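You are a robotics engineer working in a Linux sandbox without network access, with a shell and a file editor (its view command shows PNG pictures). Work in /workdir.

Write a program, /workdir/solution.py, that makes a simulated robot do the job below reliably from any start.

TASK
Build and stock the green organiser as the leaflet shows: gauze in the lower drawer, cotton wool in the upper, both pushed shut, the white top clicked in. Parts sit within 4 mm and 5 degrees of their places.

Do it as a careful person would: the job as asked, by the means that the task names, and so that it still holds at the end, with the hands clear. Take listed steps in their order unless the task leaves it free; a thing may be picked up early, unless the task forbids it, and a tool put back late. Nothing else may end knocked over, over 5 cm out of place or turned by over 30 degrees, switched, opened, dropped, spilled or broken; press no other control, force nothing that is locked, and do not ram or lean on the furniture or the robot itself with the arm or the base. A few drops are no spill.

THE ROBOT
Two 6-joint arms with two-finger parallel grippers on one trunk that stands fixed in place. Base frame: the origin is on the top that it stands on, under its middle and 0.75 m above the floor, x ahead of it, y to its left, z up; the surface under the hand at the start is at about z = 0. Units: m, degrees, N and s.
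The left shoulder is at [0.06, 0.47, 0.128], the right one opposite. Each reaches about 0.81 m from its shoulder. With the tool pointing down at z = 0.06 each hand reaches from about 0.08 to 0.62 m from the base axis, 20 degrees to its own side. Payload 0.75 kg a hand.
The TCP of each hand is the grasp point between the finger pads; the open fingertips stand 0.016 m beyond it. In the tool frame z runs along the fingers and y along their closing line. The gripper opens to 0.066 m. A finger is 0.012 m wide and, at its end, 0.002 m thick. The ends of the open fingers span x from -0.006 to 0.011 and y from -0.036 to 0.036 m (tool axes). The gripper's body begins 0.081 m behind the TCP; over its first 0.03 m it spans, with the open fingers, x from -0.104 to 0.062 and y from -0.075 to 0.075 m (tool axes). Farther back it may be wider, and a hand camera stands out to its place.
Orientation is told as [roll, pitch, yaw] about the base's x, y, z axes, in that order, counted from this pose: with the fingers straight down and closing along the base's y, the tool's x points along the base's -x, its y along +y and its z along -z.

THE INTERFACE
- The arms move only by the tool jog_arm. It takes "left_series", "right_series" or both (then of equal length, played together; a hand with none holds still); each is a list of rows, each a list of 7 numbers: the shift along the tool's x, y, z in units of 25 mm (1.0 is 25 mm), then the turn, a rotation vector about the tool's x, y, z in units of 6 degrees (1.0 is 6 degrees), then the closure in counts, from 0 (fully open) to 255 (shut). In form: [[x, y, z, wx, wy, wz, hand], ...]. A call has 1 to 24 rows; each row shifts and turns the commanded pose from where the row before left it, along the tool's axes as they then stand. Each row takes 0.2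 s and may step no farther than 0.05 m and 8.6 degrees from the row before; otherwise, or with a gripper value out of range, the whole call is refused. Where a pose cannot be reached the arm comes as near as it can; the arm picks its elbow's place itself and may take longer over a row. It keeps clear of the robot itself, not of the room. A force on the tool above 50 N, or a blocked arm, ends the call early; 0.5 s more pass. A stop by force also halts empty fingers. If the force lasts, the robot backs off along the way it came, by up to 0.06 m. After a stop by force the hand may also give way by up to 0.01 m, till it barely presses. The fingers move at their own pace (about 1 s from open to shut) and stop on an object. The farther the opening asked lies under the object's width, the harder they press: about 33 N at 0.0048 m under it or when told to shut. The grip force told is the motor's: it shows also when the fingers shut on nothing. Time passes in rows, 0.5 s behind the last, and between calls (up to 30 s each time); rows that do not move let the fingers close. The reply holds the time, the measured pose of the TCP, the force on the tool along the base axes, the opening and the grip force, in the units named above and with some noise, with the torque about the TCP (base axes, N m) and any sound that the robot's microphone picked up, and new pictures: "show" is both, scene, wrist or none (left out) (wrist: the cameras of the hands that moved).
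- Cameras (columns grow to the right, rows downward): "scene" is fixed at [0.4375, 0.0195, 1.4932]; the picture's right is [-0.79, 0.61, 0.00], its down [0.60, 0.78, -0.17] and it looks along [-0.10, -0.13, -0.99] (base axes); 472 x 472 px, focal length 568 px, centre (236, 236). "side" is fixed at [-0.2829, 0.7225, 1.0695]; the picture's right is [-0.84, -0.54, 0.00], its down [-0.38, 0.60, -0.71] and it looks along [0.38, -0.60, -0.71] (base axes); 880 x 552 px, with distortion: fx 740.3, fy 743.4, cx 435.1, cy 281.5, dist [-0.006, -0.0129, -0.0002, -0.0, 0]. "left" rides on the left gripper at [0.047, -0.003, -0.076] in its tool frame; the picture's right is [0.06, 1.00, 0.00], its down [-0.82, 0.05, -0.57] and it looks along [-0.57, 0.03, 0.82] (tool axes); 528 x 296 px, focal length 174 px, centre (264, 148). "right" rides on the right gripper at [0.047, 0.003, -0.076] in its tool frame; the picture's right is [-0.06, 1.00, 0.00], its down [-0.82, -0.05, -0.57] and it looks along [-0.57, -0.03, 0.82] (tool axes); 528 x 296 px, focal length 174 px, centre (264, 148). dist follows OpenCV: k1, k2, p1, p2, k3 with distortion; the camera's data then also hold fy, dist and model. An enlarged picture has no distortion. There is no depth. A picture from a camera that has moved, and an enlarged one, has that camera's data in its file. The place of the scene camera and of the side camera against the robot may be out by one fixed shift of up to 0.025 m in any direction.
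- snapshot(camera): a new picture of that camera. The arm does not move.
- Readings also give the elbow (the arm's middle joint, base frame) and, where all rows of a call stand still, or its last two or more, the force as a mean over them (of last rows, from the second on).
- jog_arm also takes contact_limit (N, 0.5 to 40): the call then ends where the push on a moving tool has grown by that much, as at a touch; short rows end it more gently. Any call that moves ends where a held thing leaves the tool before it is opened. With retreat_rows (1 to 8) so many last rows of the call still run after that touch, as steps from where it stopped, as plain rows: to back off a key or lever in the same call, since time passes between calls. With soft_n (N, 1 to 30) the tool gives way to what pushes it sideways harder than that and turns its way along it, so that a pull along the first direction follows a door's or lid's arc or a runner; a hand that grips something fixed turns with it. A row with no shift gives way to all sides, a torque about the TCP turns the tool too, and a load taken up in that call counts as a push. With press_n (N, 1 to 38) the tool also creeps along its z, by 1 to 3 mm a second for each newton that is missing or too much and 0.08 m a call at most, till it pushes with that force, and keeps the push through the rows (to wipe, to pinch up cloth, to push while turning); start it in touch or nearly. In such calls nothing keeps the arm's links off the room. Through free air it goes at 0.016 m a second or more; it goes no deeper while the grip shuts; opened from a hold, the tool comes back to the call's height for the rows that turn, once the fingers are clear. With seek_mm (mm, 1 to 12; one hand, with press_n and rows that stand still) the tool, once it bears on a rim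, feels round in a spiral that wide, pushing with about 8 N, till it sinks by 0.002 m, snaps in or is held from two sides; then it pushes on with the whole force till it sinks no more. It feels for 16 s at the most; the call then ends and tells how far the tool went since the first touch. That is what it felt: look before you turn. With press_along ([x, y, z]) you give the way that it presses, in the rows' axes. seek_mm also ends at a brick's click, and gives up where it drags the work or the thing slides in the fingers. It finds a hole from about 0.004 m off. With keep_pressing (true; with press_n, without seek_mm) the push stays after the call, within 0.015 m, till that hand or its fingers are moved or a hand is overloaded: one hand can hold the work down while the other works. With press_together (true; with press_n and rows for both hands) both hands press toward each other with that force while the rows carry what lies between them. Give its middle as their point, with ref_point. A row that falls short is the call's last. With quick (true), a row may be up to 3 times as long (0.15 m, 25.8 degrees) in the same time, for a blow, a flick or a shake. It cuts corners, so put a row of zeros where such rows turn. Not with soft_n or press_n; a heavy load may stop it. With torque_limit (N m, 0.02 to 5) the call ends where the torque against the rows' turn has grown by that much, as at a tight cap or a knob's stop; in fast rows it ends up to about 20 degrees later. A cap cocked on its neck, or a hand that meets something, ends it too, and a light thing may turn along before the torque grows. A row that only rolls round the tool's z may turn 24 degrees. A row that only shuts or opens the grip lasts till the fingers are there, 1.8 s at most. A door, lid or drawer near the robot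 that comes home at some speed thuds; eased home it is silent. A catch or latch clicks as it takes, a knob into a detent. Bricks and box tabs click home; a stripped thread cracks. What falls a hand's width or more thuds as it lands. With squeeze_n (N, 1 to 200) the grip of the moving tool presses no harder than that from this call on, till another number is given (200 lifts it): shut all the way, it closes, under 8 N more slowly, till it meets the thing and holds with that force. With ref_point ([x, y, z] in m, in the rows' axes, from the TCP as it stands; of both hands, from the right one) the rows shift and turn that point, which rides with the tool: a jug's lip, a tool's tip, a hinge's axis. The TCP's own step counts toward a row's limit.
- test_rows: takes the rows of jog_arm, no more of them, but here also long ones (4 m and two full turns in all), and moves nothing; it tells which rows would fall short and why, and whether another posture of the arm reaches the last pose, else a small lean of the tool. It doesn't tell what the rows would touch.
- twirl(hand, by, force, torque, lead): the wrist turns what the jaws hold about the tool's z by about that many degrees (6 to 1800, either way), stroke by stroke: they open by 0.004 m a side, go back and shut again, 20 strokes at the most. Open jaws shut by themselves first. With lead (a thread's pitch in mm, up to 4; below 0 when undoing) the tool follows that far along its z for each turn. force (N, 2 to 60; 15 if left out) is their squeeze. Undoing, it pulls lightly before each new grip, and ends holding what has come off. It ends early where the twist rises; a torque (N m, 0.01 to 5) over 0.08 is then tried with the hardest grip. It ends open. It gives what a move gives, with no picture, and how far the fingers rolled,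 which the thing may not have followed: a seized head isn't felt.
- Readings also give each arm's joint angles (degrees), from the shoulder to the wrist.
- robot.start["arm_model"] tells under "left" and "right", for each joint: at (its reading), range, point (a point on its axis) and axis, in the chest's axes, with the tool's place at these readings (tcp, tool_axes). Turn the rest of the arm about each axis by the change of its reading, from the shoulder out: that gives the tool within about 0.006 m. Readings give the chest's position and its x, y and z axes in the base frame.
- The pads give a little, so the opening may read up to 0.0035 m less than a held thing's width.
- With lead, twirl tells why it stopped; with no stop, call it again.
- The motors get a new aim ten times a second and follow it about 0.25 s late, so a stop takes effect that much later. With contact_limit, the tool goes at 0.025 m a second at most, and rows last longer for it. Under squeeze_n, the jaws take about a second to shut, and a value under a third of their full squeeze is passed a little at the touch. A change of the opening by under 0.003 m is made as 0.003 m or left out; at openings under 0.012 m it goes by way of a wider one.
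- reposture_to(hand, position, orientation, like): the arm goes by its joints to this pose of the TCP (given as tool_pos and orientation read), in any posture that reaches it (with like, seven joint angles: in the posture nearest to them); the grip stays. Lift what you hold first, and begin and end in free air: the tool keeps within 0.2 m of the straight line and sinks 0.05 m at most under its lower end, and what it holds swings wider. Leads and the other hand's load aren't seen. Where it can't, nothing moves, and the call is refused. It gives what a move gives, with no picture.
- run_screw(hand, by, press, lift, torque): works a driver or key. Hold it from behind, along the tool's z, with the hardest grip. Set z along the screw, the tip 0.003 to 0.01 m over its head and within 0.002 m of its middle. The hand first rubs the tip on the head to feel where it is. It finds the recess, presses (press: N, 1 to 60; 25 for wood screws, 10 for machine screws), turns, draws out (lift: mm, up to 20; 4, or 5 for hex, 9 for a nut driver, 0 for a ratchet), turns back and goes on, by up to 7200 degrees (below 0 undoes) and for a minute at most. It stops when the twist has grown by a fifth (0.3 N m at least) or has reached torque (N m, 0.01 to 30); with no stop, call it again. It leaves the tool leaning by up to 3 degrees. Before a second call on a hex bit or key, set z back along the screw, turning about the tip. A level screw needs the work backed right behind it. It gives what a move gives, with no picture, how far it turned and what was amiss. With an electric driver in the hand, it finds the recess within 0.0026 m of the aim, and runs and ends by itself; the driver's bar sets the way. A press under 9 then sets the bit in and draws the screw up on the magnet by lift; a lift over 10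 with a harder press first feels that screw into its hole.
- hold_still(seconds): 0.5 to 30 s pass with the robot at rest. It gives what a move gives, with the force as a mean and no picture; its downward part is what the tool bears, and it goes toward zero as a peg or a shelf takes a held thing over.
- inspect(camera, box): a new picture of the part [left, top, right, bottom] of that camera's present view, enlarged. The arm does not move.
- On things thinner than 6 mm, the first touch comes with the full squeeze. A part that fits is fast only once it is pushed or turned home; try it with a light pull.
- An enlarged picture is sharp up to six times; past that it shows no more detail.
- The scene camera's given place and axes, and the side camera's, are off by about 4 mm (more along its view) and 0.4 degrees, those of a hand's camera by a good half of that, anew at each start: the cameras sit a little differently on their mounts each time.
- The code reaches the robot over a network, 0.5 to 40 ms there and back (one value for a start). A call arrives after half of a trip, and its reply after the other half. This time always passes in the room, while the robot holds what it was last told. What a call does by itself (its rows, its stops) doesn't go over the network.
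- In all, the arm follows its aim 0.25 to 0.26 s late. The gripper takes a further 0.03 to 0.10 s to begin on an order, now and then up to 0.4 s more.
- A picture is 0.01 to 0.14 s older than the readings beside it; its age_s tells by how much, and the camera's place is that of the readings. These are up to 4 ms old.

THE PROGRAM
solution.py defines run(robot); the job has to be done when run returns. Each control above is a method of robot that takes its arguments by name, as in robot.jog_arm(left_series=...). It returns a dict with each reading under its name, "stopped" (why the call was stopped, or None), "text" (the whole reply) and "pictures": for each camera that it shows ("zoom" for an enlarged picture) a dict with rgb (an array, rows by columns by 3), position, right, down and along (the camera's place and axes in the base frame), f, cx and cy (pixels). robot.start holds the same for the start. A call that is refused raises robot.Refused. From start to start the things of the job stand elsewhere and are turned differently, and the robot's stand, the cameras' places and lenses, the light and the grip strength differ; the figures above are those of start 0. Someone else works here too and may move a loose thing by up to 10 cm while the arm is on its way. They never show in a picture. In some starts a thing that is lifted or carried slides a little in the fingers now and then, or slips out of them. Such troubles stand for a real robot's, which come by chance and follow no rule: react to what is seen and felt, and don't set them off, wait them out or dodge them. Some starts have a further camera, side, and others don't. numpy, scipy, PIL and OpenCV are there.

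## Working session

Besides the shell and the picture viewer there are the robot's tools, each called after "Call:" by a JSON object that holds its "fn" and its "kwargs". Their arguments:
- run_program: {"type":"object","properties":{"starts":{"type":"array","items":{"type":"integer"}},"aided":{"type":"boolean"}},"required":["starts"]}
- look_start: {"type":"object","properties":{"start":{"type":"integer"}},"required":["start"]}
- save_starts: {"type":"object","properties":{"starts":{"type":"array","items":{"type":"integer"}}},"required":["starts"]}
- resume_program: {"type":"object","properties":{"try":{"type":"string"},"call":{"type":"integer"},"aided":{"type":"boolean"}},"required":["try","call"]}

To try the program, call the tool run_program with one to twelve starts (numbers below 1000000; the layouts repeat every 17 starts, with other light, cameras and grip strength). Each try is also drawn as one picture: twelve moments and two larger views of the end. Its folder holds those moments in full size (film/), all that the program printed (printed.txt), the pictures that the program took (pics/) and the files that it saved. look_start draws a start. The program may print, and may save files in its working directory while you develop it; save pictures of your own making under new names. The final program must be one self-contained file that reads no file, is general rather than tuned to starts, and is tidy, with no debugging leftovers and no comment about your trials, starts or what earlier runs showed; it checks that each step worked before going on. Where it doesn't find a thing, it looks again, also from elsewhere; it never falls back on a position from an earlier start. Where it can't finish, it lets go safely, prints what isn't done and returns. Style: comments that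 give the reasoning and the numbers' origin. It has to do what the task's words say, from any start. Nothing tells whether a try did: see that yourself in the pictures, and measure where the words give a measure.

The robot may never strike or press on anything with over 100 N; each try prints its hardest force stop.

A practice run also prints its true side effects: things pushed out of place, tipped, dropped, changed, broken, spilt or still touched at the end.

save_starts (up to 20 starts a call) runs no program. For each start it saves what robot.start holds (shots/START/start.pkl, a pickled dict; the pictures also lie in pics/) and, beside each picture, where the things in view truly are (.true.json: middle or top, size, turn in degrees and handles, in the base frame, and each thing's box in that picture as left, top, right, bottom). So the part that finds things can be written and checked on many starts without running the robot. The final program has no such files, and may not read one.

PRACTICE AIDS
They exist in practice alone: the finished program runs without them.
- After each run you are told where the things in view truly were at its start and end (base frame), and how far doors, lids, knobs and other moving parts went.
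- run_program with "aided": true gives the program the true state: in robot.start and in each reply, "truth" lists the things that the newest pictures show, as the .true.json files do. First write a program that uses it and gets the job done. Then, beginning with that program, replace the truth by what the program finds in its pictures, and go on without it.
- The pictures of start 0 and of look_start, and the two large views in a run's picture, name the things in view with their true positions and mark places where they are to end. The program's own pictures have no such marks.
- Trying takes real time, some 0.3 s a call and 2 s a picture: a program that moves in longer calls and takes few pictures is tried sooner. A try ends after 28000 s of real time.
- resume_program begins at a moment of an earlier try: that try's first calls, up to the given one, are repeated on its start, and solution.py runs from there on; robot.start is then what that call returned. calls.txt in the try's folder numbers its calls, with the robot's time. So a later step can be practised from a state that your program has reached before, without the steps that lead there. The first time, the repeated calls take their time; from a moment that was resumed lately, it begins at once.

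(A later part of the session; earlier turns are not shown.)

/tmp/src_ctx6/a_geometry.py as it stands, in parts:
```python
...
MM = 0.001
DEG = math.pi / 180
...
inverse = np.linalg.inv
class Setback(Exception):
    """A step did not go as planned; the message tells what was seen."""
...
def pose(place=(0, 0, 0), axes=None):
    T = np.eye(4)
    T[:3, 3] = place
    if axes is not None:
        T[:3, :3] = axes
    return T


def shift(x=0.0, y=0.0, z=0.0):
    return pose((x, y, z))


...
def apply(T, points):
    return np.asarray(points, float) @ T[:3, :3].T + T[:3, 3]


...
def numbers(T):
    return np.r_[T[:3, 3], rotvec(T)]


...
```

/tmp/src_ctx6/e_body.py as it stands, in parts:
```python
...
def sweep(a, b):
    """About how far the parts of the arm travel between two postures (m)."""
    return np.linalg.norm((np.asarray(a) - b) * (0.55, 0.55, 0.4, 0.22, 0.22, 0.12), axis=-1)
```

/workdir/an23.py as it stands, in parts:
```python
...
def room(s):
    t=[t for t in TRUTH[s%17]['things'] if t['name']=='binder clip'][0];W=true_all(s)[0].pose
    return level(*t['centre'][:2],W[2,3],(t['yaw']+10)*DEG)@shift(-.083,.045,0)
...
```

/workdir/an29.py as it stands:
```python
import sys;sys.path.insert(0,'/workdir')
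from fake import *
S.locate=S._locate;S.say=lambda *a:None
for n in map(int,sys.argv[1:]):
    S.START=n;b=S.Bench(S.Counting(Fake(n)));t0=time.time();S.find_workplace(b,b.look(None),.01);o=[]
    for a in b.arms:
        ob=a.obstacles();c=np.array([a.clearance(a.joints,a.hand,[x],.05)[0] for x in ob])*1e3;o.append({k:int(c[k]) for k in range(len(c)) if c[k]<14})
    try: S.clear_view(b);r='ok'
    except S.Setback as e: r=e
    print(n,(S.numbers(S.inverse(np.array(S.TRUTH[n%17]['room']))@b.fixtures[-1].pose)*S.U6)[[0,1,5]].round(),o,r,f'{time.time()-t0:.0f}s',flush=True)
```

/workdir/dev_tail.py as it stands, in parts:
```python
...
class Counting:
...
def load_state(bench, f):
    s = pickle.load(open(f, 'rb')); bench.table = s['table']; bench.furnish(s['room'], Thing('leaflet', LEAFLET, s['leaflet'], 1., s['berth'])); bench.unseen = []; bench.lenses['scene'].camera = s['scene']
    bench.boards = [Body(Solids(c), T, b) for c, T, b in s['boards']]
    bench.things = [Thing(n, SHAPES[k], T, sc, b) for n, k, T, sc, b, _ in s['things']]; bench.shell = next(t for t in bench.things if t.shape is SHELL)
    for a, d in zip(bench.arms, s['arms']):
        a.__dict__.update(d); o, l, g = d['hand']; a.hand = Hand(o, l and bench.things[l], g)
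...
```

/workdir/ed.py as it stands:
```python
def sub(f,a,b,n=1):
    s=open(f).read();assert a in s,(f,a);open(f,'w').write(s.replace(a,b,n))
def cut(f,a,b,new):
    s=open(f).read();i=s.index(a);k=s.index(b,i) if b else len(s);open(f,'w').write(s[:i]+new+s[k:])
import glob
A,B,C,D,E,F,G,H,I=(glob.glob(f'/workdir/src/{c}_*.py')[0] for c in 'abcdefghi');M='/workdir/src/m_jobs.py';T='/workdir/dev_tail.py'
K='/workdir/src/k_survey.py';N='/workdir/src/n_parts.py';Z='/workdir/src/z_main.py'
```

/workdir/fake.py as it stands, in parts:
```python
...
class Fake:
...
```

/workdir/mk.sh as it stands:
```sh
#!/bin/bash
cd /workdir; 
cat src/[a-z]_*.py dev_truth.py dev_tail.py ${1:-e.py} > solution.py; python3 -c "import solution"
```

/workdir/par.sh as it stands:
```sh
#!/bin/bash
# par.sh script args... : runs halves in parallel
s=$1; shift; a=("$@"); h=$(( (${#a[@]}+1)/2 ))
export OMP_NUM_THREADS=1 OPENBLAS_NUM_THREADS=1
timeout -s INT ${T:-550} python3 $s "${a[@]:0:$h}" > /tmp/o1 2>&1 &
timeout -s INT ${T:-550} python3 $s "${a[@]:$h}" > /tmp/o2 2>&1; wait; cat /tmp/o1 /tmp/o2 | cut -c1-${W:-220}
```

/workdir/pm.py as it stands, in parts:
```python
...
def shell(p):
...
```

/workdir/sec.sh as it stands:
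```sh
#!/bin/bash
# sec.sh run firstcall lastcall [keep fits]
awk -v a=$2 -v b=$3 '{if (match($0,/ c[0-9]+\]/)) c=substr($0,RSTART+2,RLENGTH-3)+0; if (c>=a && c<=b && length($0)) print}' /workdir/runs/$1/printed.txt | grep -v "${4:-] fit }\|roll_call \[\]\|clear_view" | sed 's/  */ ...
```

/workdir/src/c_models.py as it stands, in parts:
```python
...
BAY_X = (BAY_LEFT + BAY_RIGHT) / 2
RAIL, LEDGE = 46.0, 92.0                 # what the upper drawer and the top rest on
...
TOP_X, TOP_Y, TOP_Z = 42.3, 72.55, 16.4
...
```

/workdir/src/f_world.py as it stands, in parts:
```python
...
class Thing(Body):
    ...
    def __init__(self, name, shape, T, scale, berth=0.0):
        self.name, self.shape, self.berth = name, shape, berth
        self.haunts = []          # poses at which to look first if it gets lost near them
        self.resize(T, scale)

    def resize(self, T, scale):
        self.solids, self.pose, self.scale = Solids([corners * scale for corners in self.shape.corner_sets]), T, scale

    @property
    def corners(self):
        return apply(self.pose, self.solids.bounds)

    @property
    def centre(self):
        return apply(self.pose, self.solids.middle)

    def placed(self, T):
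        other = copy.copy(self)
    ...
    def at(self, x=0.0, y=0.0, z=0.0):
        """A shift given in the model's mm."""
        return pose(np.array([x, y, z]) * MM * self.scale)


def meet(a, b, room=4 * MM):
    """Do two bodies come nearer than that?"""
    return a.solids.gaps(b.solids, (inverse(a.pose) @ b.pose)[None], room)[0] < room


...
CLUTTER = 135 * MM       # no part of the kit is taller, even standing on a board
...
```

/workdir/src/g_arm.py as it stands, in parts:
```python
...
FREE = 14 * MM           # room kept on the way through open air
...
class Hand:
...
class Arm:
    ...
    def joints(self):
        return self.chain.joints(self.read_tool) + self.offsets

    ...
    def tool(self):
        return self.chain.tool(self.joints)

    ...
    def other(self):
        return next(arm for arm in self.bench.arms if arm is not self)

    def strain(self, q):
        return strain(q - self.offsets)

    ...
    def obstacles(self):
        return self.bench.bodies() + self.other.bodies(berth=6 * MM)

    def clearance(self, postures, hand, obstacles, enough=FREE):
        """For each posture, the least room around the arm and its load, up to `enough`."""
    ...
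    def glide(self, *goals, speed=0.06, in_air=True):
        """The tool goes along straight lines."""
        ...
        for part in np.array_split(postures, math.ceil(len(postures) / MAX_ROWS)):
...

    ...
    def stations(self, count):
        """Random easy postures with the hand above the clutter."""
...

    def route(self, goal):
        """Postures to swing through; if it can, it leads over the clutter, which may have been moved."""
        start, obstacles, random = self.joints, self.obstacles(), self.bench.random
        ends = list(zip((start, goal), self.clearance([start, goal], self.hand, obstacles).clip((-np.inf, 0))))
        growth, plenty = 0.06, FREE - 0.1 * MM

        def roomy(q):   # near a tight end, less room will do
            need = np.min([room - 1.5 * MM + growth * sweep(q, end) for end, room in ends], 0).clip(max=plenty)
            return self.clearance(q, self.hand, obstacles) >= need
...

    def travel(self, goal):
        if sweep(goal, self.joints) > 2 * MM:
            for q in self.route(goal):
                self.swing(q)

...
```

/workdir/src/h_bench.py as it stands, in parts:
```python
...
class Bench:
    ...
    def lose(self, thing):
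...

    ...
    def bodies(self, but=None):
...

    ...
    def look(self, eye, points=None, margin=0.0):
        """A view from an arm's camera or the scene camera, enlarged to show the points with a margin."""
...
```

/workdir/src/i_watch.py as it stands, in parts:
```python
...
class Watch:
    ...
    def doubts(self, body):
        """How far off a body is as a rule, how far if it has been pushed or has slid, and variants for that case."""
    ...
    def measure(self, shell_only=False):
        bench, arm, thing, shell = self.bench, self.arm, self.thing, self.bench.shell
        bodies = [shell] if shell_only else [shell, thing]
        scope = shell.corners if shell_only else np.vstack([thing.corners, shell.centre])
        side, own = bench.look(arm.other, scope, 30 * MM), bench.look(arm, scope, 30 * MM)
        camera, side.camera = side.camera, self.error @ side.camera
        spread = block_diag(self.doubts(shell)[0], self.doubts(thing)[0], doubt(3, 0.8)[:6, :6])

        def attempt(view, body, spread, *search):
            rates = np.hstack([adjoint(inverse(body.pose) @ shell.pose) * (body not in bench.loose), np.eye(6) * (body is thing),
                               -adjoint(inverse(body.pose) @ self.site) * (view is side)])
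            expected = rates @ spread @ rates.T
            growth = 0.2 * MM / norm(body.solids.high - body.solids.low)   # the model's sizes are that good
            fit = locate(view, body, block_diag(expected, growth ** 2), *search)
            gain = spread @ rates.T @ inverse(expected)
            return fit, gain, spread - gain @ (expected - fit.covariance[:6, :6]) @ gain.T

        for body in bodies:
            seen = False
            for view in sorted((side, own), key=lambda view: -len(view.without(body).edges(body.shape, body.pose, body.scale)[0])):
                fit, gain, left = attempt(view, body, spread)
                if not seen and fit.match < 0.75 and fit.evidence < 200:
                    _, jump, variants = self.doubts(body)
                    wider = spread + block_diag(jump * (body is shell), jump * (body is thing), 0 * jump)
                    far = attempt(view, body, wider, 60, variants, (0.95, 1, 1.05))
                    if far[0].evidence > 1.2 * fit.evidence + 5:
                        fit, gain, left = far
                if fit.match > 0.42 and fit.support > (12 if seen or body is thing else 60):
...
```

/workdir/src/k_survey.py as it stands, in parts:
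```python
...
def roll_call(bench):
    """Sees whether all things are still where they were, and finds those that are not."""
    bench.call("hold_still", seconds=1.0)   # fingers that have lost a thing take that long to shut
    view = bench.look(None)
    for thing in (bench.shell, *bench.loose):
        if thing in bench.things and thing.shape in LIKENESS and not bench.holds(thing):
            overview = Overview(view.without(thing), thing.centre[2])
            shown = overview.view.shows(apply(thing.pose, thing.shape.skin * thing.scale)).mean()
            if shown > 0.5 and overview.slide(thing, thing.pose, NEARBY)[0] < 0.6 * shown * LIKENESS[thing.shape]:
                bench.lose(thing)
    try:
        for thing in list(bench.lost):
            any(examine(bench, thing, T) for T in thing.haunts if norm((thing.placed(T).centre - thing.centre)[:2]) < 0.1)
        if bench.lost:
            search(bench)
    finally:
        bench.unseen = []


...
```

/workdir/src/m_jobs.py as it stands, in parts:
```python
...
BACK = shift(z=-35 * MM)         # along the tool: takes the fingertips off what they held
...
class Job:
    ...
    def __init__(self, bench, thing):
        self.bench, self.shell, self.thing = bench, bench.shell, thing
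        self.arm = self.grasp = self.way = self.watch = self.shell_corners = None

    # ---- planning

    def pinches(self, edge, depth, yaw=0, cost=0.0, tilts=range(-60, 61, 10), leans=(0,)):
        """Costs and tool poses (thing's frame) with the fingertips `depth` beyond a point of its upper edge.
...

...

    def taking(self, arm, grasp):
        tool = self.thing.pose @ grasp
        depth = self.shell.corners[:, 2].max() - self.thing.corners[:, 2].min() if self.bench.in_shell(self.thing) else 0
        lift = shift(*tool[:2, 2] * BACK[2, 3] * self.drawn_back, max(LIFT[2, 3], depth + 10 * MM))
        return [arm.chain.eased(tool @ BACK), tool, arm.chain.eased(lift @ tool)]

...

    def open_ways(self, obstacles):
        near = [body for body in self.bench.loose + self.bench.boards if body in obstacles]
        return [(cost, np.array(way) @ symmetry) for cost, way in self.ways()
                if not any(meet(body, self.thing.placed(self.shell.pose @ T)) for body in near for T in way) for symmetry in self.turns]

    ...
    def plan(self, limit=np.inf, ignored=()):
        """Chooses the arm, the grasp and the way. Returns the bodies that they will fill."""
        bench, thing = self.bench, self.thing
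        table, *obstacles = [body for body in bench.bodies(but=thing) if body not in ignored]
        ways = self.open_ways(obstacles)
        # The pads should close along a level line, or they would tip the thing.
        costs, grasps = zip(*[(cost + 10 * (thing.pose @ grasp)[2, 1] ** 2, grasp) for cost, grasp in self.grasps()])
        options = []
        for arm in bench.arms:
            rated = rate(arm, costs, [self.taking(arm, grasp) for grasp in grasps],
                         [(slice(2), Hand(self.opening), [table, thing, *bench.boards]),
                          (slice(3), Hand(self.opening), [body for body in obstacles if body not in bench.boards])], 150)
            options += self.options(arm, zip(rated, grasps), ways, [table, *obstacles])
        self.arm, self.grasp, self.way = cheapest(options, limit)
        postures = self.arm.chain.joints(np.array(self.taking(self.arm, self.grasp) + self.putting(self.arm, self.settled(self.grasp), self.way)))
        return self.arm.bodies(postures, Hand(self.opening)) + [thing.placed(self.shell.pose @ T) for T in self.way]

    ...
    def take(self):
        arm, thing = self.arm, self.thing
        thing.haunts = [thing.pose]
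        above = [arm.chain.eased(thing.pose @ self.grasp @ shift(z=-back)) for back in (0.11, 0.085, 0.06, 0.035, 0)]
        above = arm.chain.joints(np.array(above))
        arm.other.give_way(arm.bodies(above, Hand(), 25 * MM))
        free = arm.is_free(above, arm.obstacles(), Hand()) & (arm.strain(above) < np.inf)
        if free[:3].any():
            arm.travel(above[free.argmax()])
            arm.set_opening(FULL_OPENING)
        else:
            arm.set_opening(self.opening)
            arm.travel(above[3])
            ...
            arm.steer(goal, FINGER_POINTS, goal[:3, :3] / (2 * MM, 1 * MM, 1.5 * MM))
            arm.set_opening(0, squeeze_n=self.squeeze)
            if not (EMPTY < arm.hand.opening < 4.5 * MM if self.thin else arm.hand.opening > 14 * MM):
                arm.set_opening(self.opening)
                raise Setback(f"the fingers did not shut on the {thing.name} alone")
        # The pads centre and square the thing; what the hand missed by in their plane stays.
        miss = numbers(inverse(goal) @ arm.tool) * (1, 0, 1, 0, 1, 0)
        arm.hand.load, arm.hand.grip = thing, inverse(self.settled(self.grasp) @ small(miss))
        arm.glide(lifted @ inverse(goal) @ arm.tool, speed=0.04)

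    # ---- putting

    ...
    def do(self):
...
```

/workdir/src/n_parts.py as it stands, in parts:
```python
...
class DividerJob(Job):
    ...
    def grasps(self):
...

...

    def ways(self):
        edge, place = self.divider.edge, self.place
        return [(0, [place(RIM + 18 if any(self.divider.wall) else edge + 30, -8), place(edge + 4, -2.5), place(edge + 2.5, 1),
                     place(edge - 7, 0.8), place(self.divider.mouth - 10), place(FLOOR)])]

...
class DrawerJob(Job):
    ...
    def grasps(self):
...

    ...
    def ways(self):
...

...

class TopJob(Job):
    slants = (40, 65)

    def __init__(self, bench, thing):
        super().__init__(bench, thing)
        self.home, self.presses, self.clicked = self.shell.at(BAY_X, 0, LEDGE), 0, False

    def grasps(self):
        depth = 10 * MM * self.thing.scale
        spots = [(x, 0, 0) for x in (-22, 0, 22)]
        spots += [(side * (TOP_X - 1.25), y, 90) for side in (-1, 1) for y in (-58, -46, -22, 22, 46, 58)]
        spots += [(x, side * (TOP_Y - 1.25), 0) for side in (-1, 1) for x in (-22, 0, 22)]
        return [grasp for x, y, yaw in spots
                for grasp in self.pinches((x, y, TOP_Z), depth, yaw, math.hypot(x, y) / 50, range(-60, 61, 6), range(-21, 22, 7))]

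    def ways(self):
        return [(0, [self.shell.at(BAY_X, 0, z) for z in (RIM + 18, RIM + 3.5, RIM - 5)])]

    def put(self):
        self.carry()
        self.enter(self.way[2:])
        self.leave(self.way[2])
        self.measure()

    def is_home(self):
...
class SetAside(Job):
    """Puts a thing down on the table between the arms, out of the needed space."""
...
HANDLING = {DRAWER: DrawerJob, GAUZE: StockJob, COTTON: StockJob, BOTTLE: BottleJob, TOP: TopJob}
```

View /workdir/v/a.png

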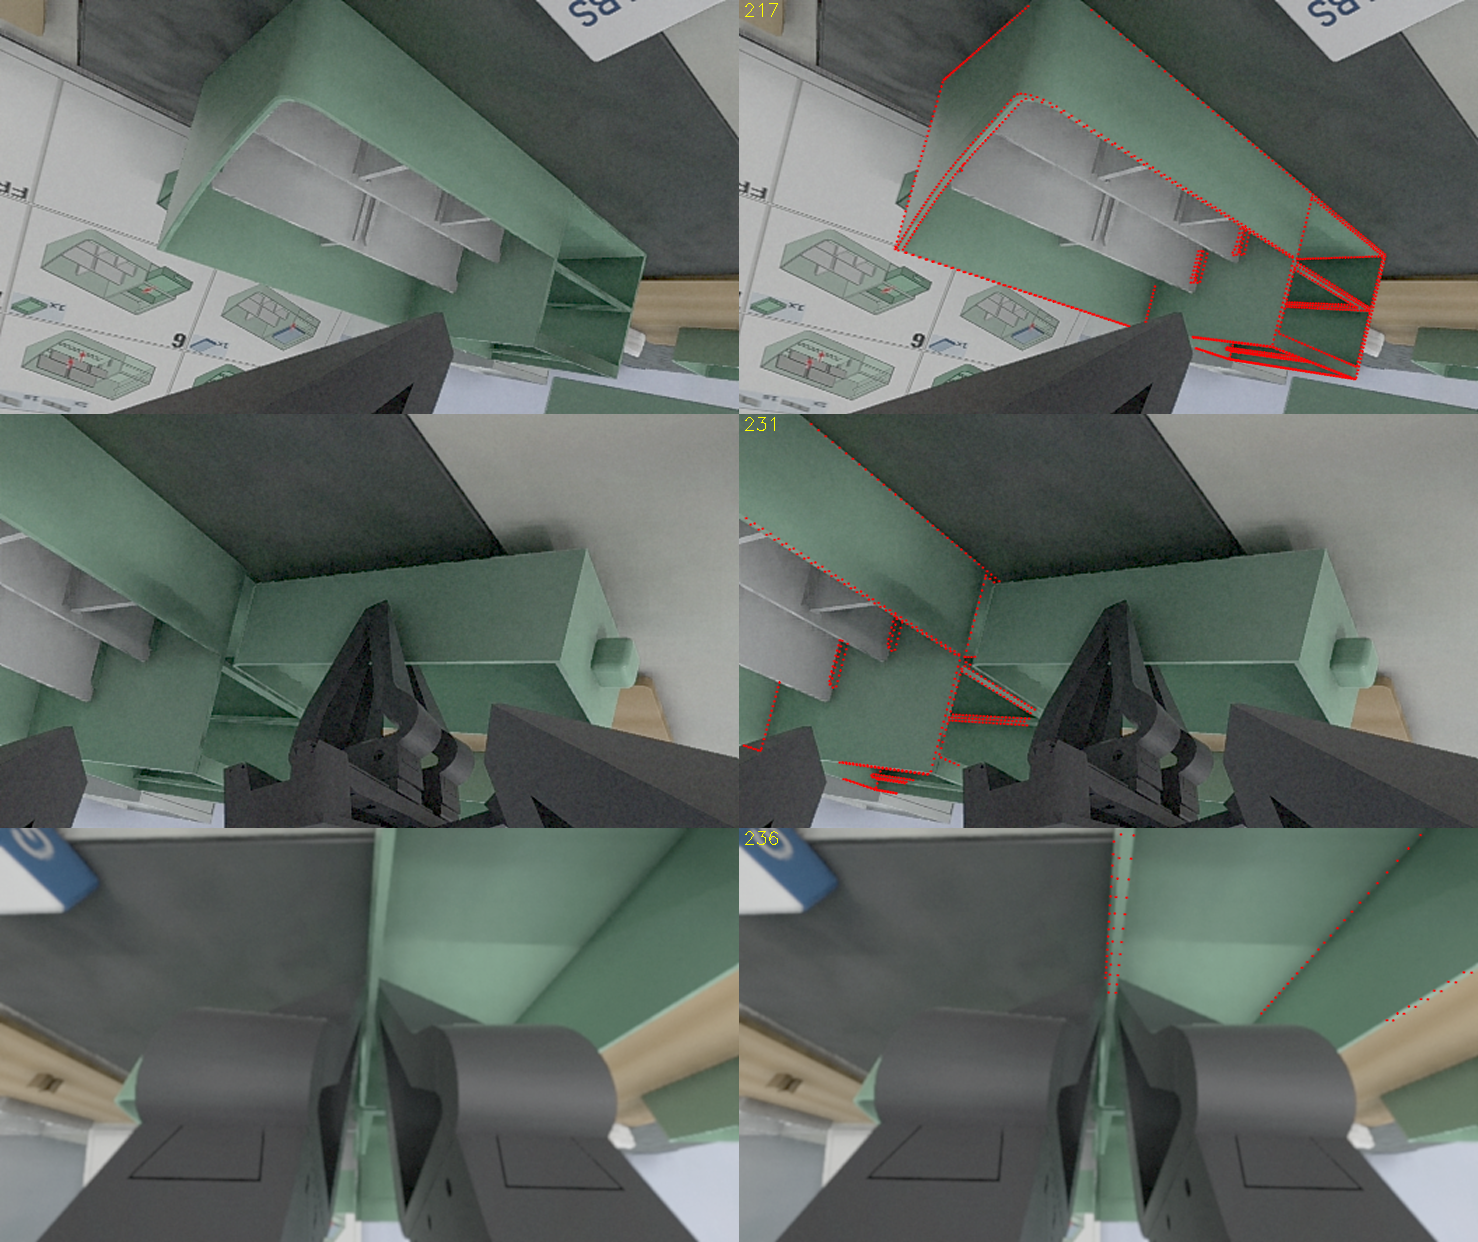

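```bash
cd /workdir && PYTHONPATH=. python3 - <<'EOF'
from ed import *
cut(G,"    def route(self, goal):","    def travel(self, goal):","")
sub(G,"            for q in self.route(goal):","            for q in Router(self, goal).route():")
open(G,'a').write('''

class Router:
    """Finds postures for an arm to swing through; if it can, over the clutter, which may have been moved."""

    STEP = 12 * MM

    def __init__(self, arm, goal):
        self.arm, self.obstacles, self.ends = arm, arm.obstacles(), np.array([arm.joints, goal])
        self.rooms = arm.clearance(self.ends, arm.hand, self.obstacles).clip((-np.inf, 0)) - 1.5 * MM
        self.growth, self.plenty = 0.06, FREE - 0.1 * MM

    def roomy(self, q):
        """Near a tight end, less room will do."""
        need = (self.rooms + self.growth * sweep(q[:, None], self.ends)).min(1).clip(max=self.plenty)
        return self.arm.clearance(q, self.arm.hand, self.obstacles) >= need

    def passes(self, a, b):
        q = np.linspace(a, b, 3 + int(sweep(a, b) / self.STEP))
        return all(self.roomy(q[k::3]).all() for k in range(3))

    def raised(self, q):
        arm = self.arm
        lowest = min(apply(poses[0], solids.corners)[:, 2].min() for solids, poses in arm.parts(q, arm.hand)[2:])
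        for rise in np.arange(arm.bench.table + CLUTTER + FREE - lowest, 10 * MM, -30 * MM):
            higher = arm.chain.joints(shift(z=rise) @ arm.chain.tool(q))
            if arm.strain(higher) < np.inf and self.passes(q, higher):
                return [q, higher]
        return [q]

    def targets(self, routes):
        """Postures anywhere, and around the ends of the routes."""
        arm, random = self.arm, self.arm.bench.random
        tips = np.array([routes[k][-1] for k in random.integers(len(routes), size=30)])
        nudges = np.array([pose(step) for step in random.normal(0, 0.07, (len(tips), 3))])
        q = np.vstack([arm.stations(30), arm.chain.joints(nudges @ arm.chain.tool(tips)),
                       tips + random.normal(0, 20 * DEG, tips.shape) * random.integers(2, size=tips.shape)])
        return q[arm.strain(q) < np.inf]

    def grow(self, routes, targets):
        """Adds to the routes the nearest one's extension toward each target, as far as there is room. Returns these."""
        tips = np.array([route[-1] for route in routes])
        nearest = sweep(targets[:, None], tips).argmin(1)
        ends, going = tips[nearest], np.arange(len(targets))
        while len(going):
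            parts = (np.arange(4) * self.STEP / (sweep(targets[going], ends[going])[:, None] + 1e-9)).clip(max=1)
            q = ends[going, None] + parts[..., None] * (targets - ends)[going, None]
            steps = self.roomy(q[:, 1:].reshape(-1, 6)).reshape(-1, 3).cumprod(1).sum(1)
            ends[going] = q[np.arange(len(q)), steps]
            going = going[(steps == 3) & (parts[:, 3] < 1)]
        longer = [routes[k] + [end] for k, end in zip(nearest, ends)]
        routes += [route for route in longer if sweep(*route[-2:]) > MM]
        return longer

    def shortened(self, route):
        short, rest = route[:1], route[1:]
        while rest:
            k = next((k for k in range(len(rest) - 1, 0, -1) if self.passes(short[-1], rest[k])), 0)
            short, rest = short + [rest[k]], rest[k + 1:]
        return short

    def route(self):
        if sweep(*self.ends) < 0.1 and self.passes(*self.ends):
            return self.ends[1:]
        out, home = map(self.raised, self.ends)
        if self.passes(out[-1], home[-1]):
            return out[1:] + home[::-1]
        # Two trees of routes grow from the ends by turns, till they meet. Each round settles for less room.
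        trees = [out, out[:1]], [home, home[:1]]
        for k, (self.growth, self.plenty) in enumerate(np.linspace((self.growth, self.plenty), (0, -0.7 * self.arm.berth), 40)):
            grown = self.grow(trees[k % 2], self.targets(trees[k % 2]))
            answers = self.grow(trees[1 - k % 2], np.array([route[-1] for route in grown]))
            whole = [(a + b[-2::-1])[::(-1) ** k] for a, b in zip(grown, answers) if sweep(a[-1], b[-1]) < MM]
            if whole:
                return self.shortened(min(whole, key=lambda route: sweep(route[1:], route[:-1]).sum()))[1:]
        raise Setback(f"no free way for the {self.arm.name} arm")
''')
# one picture for each body
cut(I,"        bodies = [shell] if shell_only else [shell, thing]\n","        spread = block_diag(self.doubts(shell)","")
sub(I,"""        for body in bodies:
            seen = False
""","""        for body in [shell] if shell_only else [shell, thing]:
            side, own = (bench.look(eye, body.corners, 25 * MM) for eye in (arm.other, arm))
            camera, side.camera, seen = side.camera, self.error @ side.camera, False
""")
# shun what failed
sub(M,"""self.shell_corners = None
""","""self.shell_corners = None
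        self.failed = []                  # grasps that have been tried in vain
""")
sub(M,"""        costs, grasps = zip(*[(cost + 10 * (thing.pose @ grasp)[2, 1] ** 2, grasp) for cost, grasp in self.grasps()])
""","""        costs, grasps = zip(*[(cost + 10 * (thing.pose @ grasp)[2, 1] ** 2 + sum(2 * (grasp[:3, 2] @ other[:3, 2] > 0.9) for other in self.failed), grasp)
                              for cost, grasp in self.grasps()])
""")
sub(M,"""        thing.haunts = [thing.pose]
""","""        thing.haunts = [thing.pose]
        self.failed.append(self.grasp)
""")
sub(M,"""        arm.glide(lifted @ inverse(goal) @ arm.tool, speed=0.04)
""","""        arm.glide(lifted @ inverse(goal) @ arm.tool, speed=0.04)
        self.failed.pop()
""")
sub(K,"""LIKENESS[thing.shape]:
                bench.lose(thing)
""","""LIKENESS[thing.shape]:
                thing.haunts = [thing.pose]
                bench.lose(thing)
""")
EOF
./mk.sh; cat > an34.py <<'EOF'
"""replan from a saved state: run,state,jobname"""
import sys;sys.path.insert(0,'/workdir')
from fake import *
S.say=lambda *a:None
for a in sys.argv[1:]:
    r,k=a.split(',');n=int(r.split('start')[1]);S.START=n%17;b=S.Bench(S.Counting(Fake(n%17)));S.load_state(b,f'/workdir/runs/{r}/s{k}.pkl')
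    top=next(t for t in b.things if t.shape is S.TOP);j=S.SetAside(S.TopJob(b,top),[])
    for _ in range(3):
        t=time.time();j.plan();arm=j.arm;arm.hand.opening=j.opening;g=arm.chain.joints(j.taking(arm,j.grasp)[0]);o=[f'{time.time()-t:.0f}s']
        for _ in range(2):
            t=time.time();R=S.Router(arm,g)
            try: p=len(R.route())
            except S.Setback: p='FAIL'
            o.append((p,round(R.plenty*1e3),round(time.time()-t)))
        print(a,S.COST,(top.pose@j.grasp)[:3,2],(g/S.DEG).round(),o,flush=True);j.failed.append(j.grasp)
EOF
./par.sh an34.py 023_start118,588 023_start109,743;./par.sh an29.py 16 17 34 43 9 12
```

```text
023_start118,588 [7.17] [-0.5  -0.11 -0.86] [ -6.  48.  53. -10. 108. 146.] ['8s', ('FAIL', 0, 10), ('FAIL', 0, 10)]
023_start118,588 [9.17] [-0.5  -0.11 -0.86] [ -6.  48.  53. -10. 108. 146.] ['7s', ('FAIL', 0, 10), ('FAIL', 0, 10)]
023_start118,588 [11.17] [-0.5  -0.11 -0.86] [ -6.  48.  53. -10. 108. 146.] ['8s', ('FAIL', 0, 10), ('FAIL', 0, 10)]
023_start109,743 [7.12] [-0.66 -0.09 -0.75] [ -1.  58.  37.  -8. 123. -12.] ['7s', (4, 1, 8), ('FAIL', 0, 8)]
023_start109,743 [7.25] [ 0.05 -0.81 -0.59] [ 34.  42.  77. -45.  94. 122.] ['7s', (3, 14, 1), (4, 14, 1)]
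023_start109,743 [8.92] [-0.66 -0.09 -0.75] [ -1.  58.  37.  -8. 123. -12.] ['7s', (4, 2, 7), ('FAIL', 0, 8)]
16 [ -4. -11.  -0.] [{}, {}] ok 4s
17 [-10.   0.  -1.] [{}, {5: 4}] ok 8s
34 [-20.   8.  -1.] [{}, {5: 6}] ok 10s
43 [-20.   5.  -1.] [{}, {5: -7}] ok 1s
9 [-4.  1. -0.] [{}, {5: 0}] ok 3s
12 [-17.  10.  -0.] [{}, {5: 2}] ok 4s
```

```bash
cd /workdir && cat > an35.py <<'EOF'
import sys;sys.path.insert(0,'/workdir')
from fake import *
S.say=lambda *a:None
for a in sys.argv[1:]:
    r,k=a.split(',');n=int(r.split('start')[1]);S.START=n%17;b=S.Bench(S.Counting(Fake(n%17)));S.load_state(b,f'/workdir/runs/{r}/s{k}.pkl')
    top=next(t for t in b.things if t.shape is S.TOP);j=S.SetAside(S.TopJob(b,top),[]);print((S.numbers(S.inverse(b.workplace)@top.pose)*S.U6))
    arm=b.arms[1];G=j.grasps();T=np.array([j.taking(arm,g) for c,g in G]);q=arm.chain.joints(T);ok=np.flatnonzero(np.isfinite(arm.strain(q)).all(1)&(q[:,1,0]>10*S.DEG))
    ob=b.bodies();h=S.Hand(j.opening)
    C=np.array([arm.clearance(q[ok].reshape(-1,6),h,[o],.03).reshape(-1,3) for o in ob])*1e3;C[ob.index(top),:,2]=30
    key=C.min((0,2))
    for i in np.argsort(-key)[:10]:
        print('  at',(G[ok[i]][1][:3,3]*1e3).round(),'z',T[ok[i],1,:3,2],'q',(q[ok[i],1]/S.DEG).round(),round(G[ok[i]][0],1),{getattr(o,'name',m):C[m,i].round().tolist() for m,o in enumerate(ob) if C[m,i].min()<8})
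EOF
./par.sh an35.py 023_start118,588
```

```text
[ 273.51  -21.39    8.74   -0.47    0.01 -150.44]
  at [-48. -56.  21.] z [ 0.15 -0.82 -0.55] q [ 30.  33. 103. -53.  79. 112.] 11.4 {5: [12.0, 4.0, 10.0], 11: [21.0, 2.0, 28.0], 'top': [11.0, 5.0, 30.0]}
  at [-48. -70.  22.] z [ 0.09 -0.77 -0.63] q [ 30.  32. 101. -47.  78. 109.] 11.3 {5: [8.0, 1.0, 7.0], 11: [23.0, 1.0, 27.0], 'top': [12.0, 2.0, 30.0]}
  at [-48. -70.  21.] z [ 0.15 -0.82 -0.55] q [ 32.  33. 102. -52.  80. 113.] 11.6 {11: [21.0, 2.0, 28.0], 'top': [11.0, 1.0, 30.0]}
  at [-47. -56.  21.] z [ 0.25 -0.83 -0.49] q [ 32.  32. 107. -60.  77. 124.] 6.7 {0: [25.0, 8.0, 30.0], 11: [18.0, 0.0, 26.0], 'top': [9.0, 1.0, 30.0]}
  at [-47. -70.  21.] z [ 0.21 -0.79 -0.57] q [ 32.  31. 106. -54.  75. 120.] 6.6 {5: [11.0, 5.0, 9.0], 11: [23.0, 3.0, 29.0], 'top': [11.0, -0.0, 30.0]}
  at [-47. -56.  21.] z [ 0.31 -0.81 -0.5 ] q [ 32.  31. 110. -62.  74. 132.] 3.7 {5: [12.0, 5.0, 9.0], 11: [19.0, 2.0, 28.0], 'top': [8.0, -0.0, 30.0]}
  at [-48. -70.  21.] z [ 0.2  -0.86 -0.47] q [ 33.  35. 103. -57.  82. 117.] 11.9 {0: [23.0, 7.0, 30.0], 11: [16.0, -1.0, 25.0], 'shell': [2.0, 2.0, 7.0], 'top': [11.0, 0.0, 30.0]}
  at [-48. -56.  21.] z [ 0.2  -0.86 -0.47] q [ 32.  34. 104. -58.  80. 116.] 11.7 {0: [23.0, 7.0, 30.0], 11: [16.0, -1.0, 25.0], 'shell': [6.0, 6.0, 10.0], 'top': [10.0, 2.0, 30.0]}
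  at [-48. -29.  21.] z [ 0.2  -0.86 -0.47] q [ 28.  34. 105. -61.  78. 115.] 11.4 {0: [23.0, 7.0, 30.0], 5: [11.0, 1.0, 8.0], 11: [16.0, -1.0, 25.0], 'top': [11.0, 6.0, 30.0]}
  at [-47. -56.  21.] z [ 0.21 -0.79 -0.57] q [ 30.  30. 106. -55.  74. 119.] 6.4 {5: [6.0, -1.0, 4.0], 11: [23.0, 3.0, 29.0], 'top': [11.0, 3.0, 30.0]}
```

```bash
cd /workdir && PYTHONPATH=. python3 - <<'EOF'
from ed import *
cut(M,"        # The pads should close along a level line","        options = []\n","""        costs, grasps = zip(*[(cost + self.misgiving(grasp), grasp) for cost, grasp in self.grasps()])
""")
sub(M,"""    def open_ways(self""",'''    def misgiving(self, grasp):
        """What speaks against a grasp as the thing lies. The pads should close along a level line, or they would
        tip it; near the shelf, the hand should come from the open side; and what has failed may fail again."""
        tool = inverse(self.bench.workplace) @ self.thing.pose @ grasp
        return 10 * tool[2, 1] ** 2 + 4 * (0.8 + tool[1, 2]) * self.cramped + sum(4 * (grasp[:3, 2] @ other[:3, 2] > 0.9) for other in self.failed)

    def open_ways(self''')
cut(M,"    @property\n    def drawn_back","    def taking","")
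sub(M,"""        lift = shift(*tool[:2, 2] * BACK[2, 3] * self.drawn_back,""","""        # Under the shelf the elbow has no room to rise, so there the thing is lifted slantwise, the way the hand came.
        lift = shift(*tool[:2, 2] * BACK[2, 3] * self.cramped,""")
sub(M,"""        ways = self.open_ways(obstacles)
""","""        ways = self.open_ways(obstacles)
        self.cramped = apply(inverse(bench.workplace), thing.centre)[1] < 60 * MM and thing.shape in HANDLING
""")
sub(M,"""        self.failed = [] ""","""        self.cramped = False              # whether the thing lies under the shelf or nearly so
        self.failed = [] """)
cut(N,"class TopJob(Job):","    def ways(self):\n        return [(0, [self.shell.at(BAY_X, 0, z)",'''class TopJob(Job):
    opening = 20 * MM
    slants = (40, 65)

    def __init__(self, bench, thing):
        super().__init__(bench, thing)
        self.home, self.presses, self.clicked = self.shell.at(BAY_X, 0, LEDGE), 0, False

    def grasps(self):
        """By the rib or by a wall. A tilted fingertip dips in with its corner, so it need not go as deep."""
        spots = [(x, 0, 0) for x in (-22, 0, 22)]
        spots += [(side * (TOP_X - 1.25), y, 90) for side in (-1, 1) for y in (-54, -46, -22, 22, 46, 54)]
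        spots += [(x, side * (TOP_Y - 1.25), 0) for side in (-1, 1) for x in (-22, 0, 22)]
        return [grasp for x, y, yaw in spots for depth, tilts in ((10, range(-42, 43, 7)), (4, (-60, -56, -52, -47, 47, 52, 56, 60)))
                for grasp in self.pinches((x, y, TOP_Z), depth * MM * self.thing.scale, yaw, math.hypot(x, y) / 50, tilts, range(-18, 19, 6))]

''')
EOF
./mk.sh; ./par.sh an34.py 023_start118,588 023_start109,743;  ./par.sh an35.py 023_start118,588 | head -5
```

```text
023_start118,588 [8.68] [ 0.24 -0.8  -0.55] [ 37.  29. 104. -53.  80. 121.] ['8s', (6, 12, 2), (4, 12, 2)]
023_start118,588 [12.4] [ 0.69  0.25 -0.68] [  -8.  -15.  160.  112.   22. -141.] ['8s', (3, 13, 1), (3, 12, 2)]
023_start118,588 [12.99] [ 0.24 -0.8  -0.55] [ 37.  29. 104. -53.  80. 121.] ['9s', (4, 14, 1), (4, 12, 2)]
023_start109,743 [6.03] [ 0.12 -0.82 -0.56] [ 35.  41.  81. -48.  92. 131.] ['8s', (3, 14, 1), (3, 14, 1)]
023_start109,743 [10.11] [ 0.12 -0.82 -0.56] [ 35.  41.  81. -48.  92. 131.] ['8s', (3, 14, 1), (3, 14, 1)]
023_start109,743 [10.82] [-0.66 -0.09 -0.75] [ -1.  58.  37.  -8. 123. -12.] ['8s', ('FAIL', 0, 8), ('FAIL', 0, 7)]
[ 273.51  -21.39    8.74   -0.47    0.01 -150.44]
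  at [-49. -62.  24.] z [ 0.22 -0.85 -0.48] q [ 32.  33. 105. -58.  80. 119.] 9.3 {5: [22.0, 13.0, 4.0], 11: [20.0, 3.0, 29.0], 'shell': [8.0, 8.0, 17.0], 'top': [9.0, 2.0, 30.0]}
  at [-49. -71.  25.] z [ 0.19 -0.82 -0.54] q [ 33.  32. 104. -54.  79. 117.] 9.2 {5: [18.0, 11.0, 2.0], 11: [26.0, 7.0, 30.0], 'top': [12.0, 2.0, 30.0]}
  at [-49. -71.  24.] z [ 0.22 -0.85 -0.48] q [ 34.  34. 104. -57.  80. 119.] 9.4 {5: [26.0, 17.0, 8.0], 11: [20.0, 3.0, 29.0], 'shell': [6.0, 6.0, 15.0], 'top': [11.0, 1.0, 30.0]}
  at [-48. -62.  24.] z [ 0.27 -0.83 -0.49] q [ 33.  32. 108. -60.  77. 126.] 5.6 {5: [17.0, 9.0, 0.0], 11: [21.0, 4.0, 30.0], 'top': [9.0, 2.0, 30.0]}
```

```bash
cd /workdir && ./sec.sh 023_start118 450 492; ./sec.sh 023_start102 486 520;  ./sec.sh 023_start109 535 568; ./sec.sh 023_start104 467 490 xx
```

```text
[841s c451] plan StockJob cotton wool left cost [3.46] at [0. 5.47 26.04] z [-0. -0.34 -0.94] x [-0. 0.94 -0.34] end [-74.35 -1.3 66. ]
[855s c465] take ('width', 0.0411, 2.6) 14.2s
[862s c468] __init__ [45.48 -184.9 185.99]
[865s c470] measure [-72.37 -1.64 121.67 1.14 -1.89 179.22] ERR [-0.01 -3.41 11.73] yaw -0.8 tilt 3 z [0.116, 0.151] shell [0.398, -0.082, 0.052] -94.0
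[869s c473] measure [-74.68 -3.53 103.74 -0.03 -5.25 -178.65] ERR [0.39 -7.3 13.28] yaw 0.3 tilt 2 z [0.096, 0.129] shell [0.398, -0.082, 0.052] -94.0
[874s c479] measure [-74.3 -4.7 102. 0.31 -4.96 -179.82] ERR [-0.08 -10.74 11.31] yaw 0.1 tilt 6 z [0.092, 0.132] shell [0.398, -0.082, 0.052] -94.0
[877s c482] measure [-74.35 -4.46 103.05 -0.32 -0.57 179.86] ERR [0.15 -15.27 10.52] yaw -0.1 tilt 9 z [0.091, 0.138] shell [0.398, -0.082, 0.052] -94.0
[880s c486] hover (([-0.09, 0.43, 0.6 ]), ([0.15, 0.56, 1.05])) 15.1s
[888s c492] measure [-73.58 9.33 51.98 -1.24 -3.96 -0.4 ] ERR [0.37 -2.17 1.29] yaw -0.4 shell [0.398, -0.08, 0.052] -94.0
[888s c492] do DONE StockJob cotton wool [1.46 12.87 7.84] 51.9s
[1053s c487] plan StockJob cotton wool left cost [3.35] at [0. 2.78 25.62] z [-0. -0.17 -0.98] x [-0. -0.98 0.17] end [-74.35 -1.3 66. ]
[1065s c497] take ('width', 0.0428, 3.1) 11.8s
[1099s c504] __init__ [40.25 134.65 265.41] 17.5s
[1100s c506] measure [-77.95 -3.13 113.9 1.24 7.32 178.59] ERR [-2.17 -0.3 -1.98] yaw -1.3 tilt 4 z [0.115, 0.144] shell [0.365, -0.091, 0.051] -81.0
[1102s c509] measure [-73.95 -1. 98.61 -0.27 -1.5 179.94] ERR [-2.57 -0.63 -1.56] yaw -1.1 tilt 6 z [0.096, 0.132] shell [0.365, -0.091, 0.051] -81.0
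[1106s c514] measure [-74.31 -0.8 104.44 -0.39 0.98 179.85] ERR [-1.95 -0.26 -1.6 ] yaw -1.1 tilt 6 z [0.103, 0.137] shell [0.365, -0.091, 0.051] -81.0
[1106s c514] hover (([-0.19, 0.44, 0.17]), ([0.18, 0.83, 1.54]))
[1112s c520] measure [-71.64 -2.03 52.48 0.61 -1.05 1.61] ERR [-0.23 -0.63 2.33] yaw -0.4 shell [0.365, -0.091, 0.051] -81.0
[1112s c520] do DONE StockJob cotton wool [4.28 1.69 5.77] 63.1s
[1172s c536] plan StockJob gauze left cost [6.45] at [-1.57 -5.47 23.55] z [0.1 0.34 -0.93] x [0.04 -0.94 -0.34] end [-74.35 -1.3 81. ]
[1189s c547] take ('width', 0.0515, 2.9) 16.9s
[1200s c551] __init__ [76.51 -159.03 316.46]
[1202s c553] measure [-72.01 -4.01 109.85 -0.52 0.33 0.25] ERR [0.54 0.74 -2.11] yaw 0.2 tilt 1 z [0.112, 0.134] shell [0.443, -0.054, 0.048] -102.0
[1204s c555] measure [-71.88 -4.12 110. -0.63 0.3 0.35] ERR [0.67 0.64 -1.95] yaw 0.3 tilt 1 z [0.112, 0.134] shell [0.443, -0.054, 0.048] -102.0
[1209s c562] measure [-73.88 -1.54 104.64 0.51 -0.64 -0.04] ERR [0.02 0.41 -1.55] yaw -0.0 tilt 2 z [0.105, 0.129] shell [0.443, -0.054, 0.048] -102.0
[1209s c562] hover (([0.23, -0.45, 0.32]), ([0.52, -0.23, 1.86]))
[1211s c564] SOUND heard: thud [('heard', 'thud')]
[1213s c568] measure [-73.91 -2.34 4.03 -0.51 0.19 0.28] ERR [1.12 -0.03 -1.57] yaw 0.3 shell [0.443, -0.054, 0.048] -102.0
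[1213s c568] do DONE StockJob gauze [0.79 1.21 0.6 ] 45.1s
[767s c468] plan StockJob cotton wool left cost [4.62] at [0. 8. 23.84] z [-0. -0.5 -0.87] x [-0. -0.87 0.5 ] end [-74.35 -1.3 72. ]
[775s c473] fit 274 cotton wool*: match 0.65 sup 47 ev 25 d [1.29 1.3 0.39 0.17 -0.16 0.23]
[776s c475] fit 275 cotton wool: match 0.07 sup 5 ev -17 d [3.35 -0.04 -0.26 0.05 0.03 1.3 ]
cotton wool: the cotton wool is not where it was
[779s c478] fit 276 cotton wool*: match 0.13 sup 9 ev -13 d [-4.58 10.76 0.79 0.04 0.1 2.85]
[779s c478] examine cotton wool False at [43.29 26.41 2.76] err
[789s c486] fit 277 cotton wool*: match 0.70 sup 50 ev 25 d [7.08 2.08 10.18 0.33 -4.73 -0.61]
[789s c486] examine cotton wool True at [34.2 26.4 1.49] err [-91. -5. 5.]
[792s c486] plan StockJob cotton wool left cost [4.35] at [0. 8. 23.84] z [-0. -0.5 -0.87] x [-0. -0.87 0.5 ] end [-74.35 -1.3 72. ]
[796s c490] fit 278 cotton wool*: match 0.69 sup 50 ev 26 d [-0.68 3.89 2.46 0.01 0.21 0.83]
```

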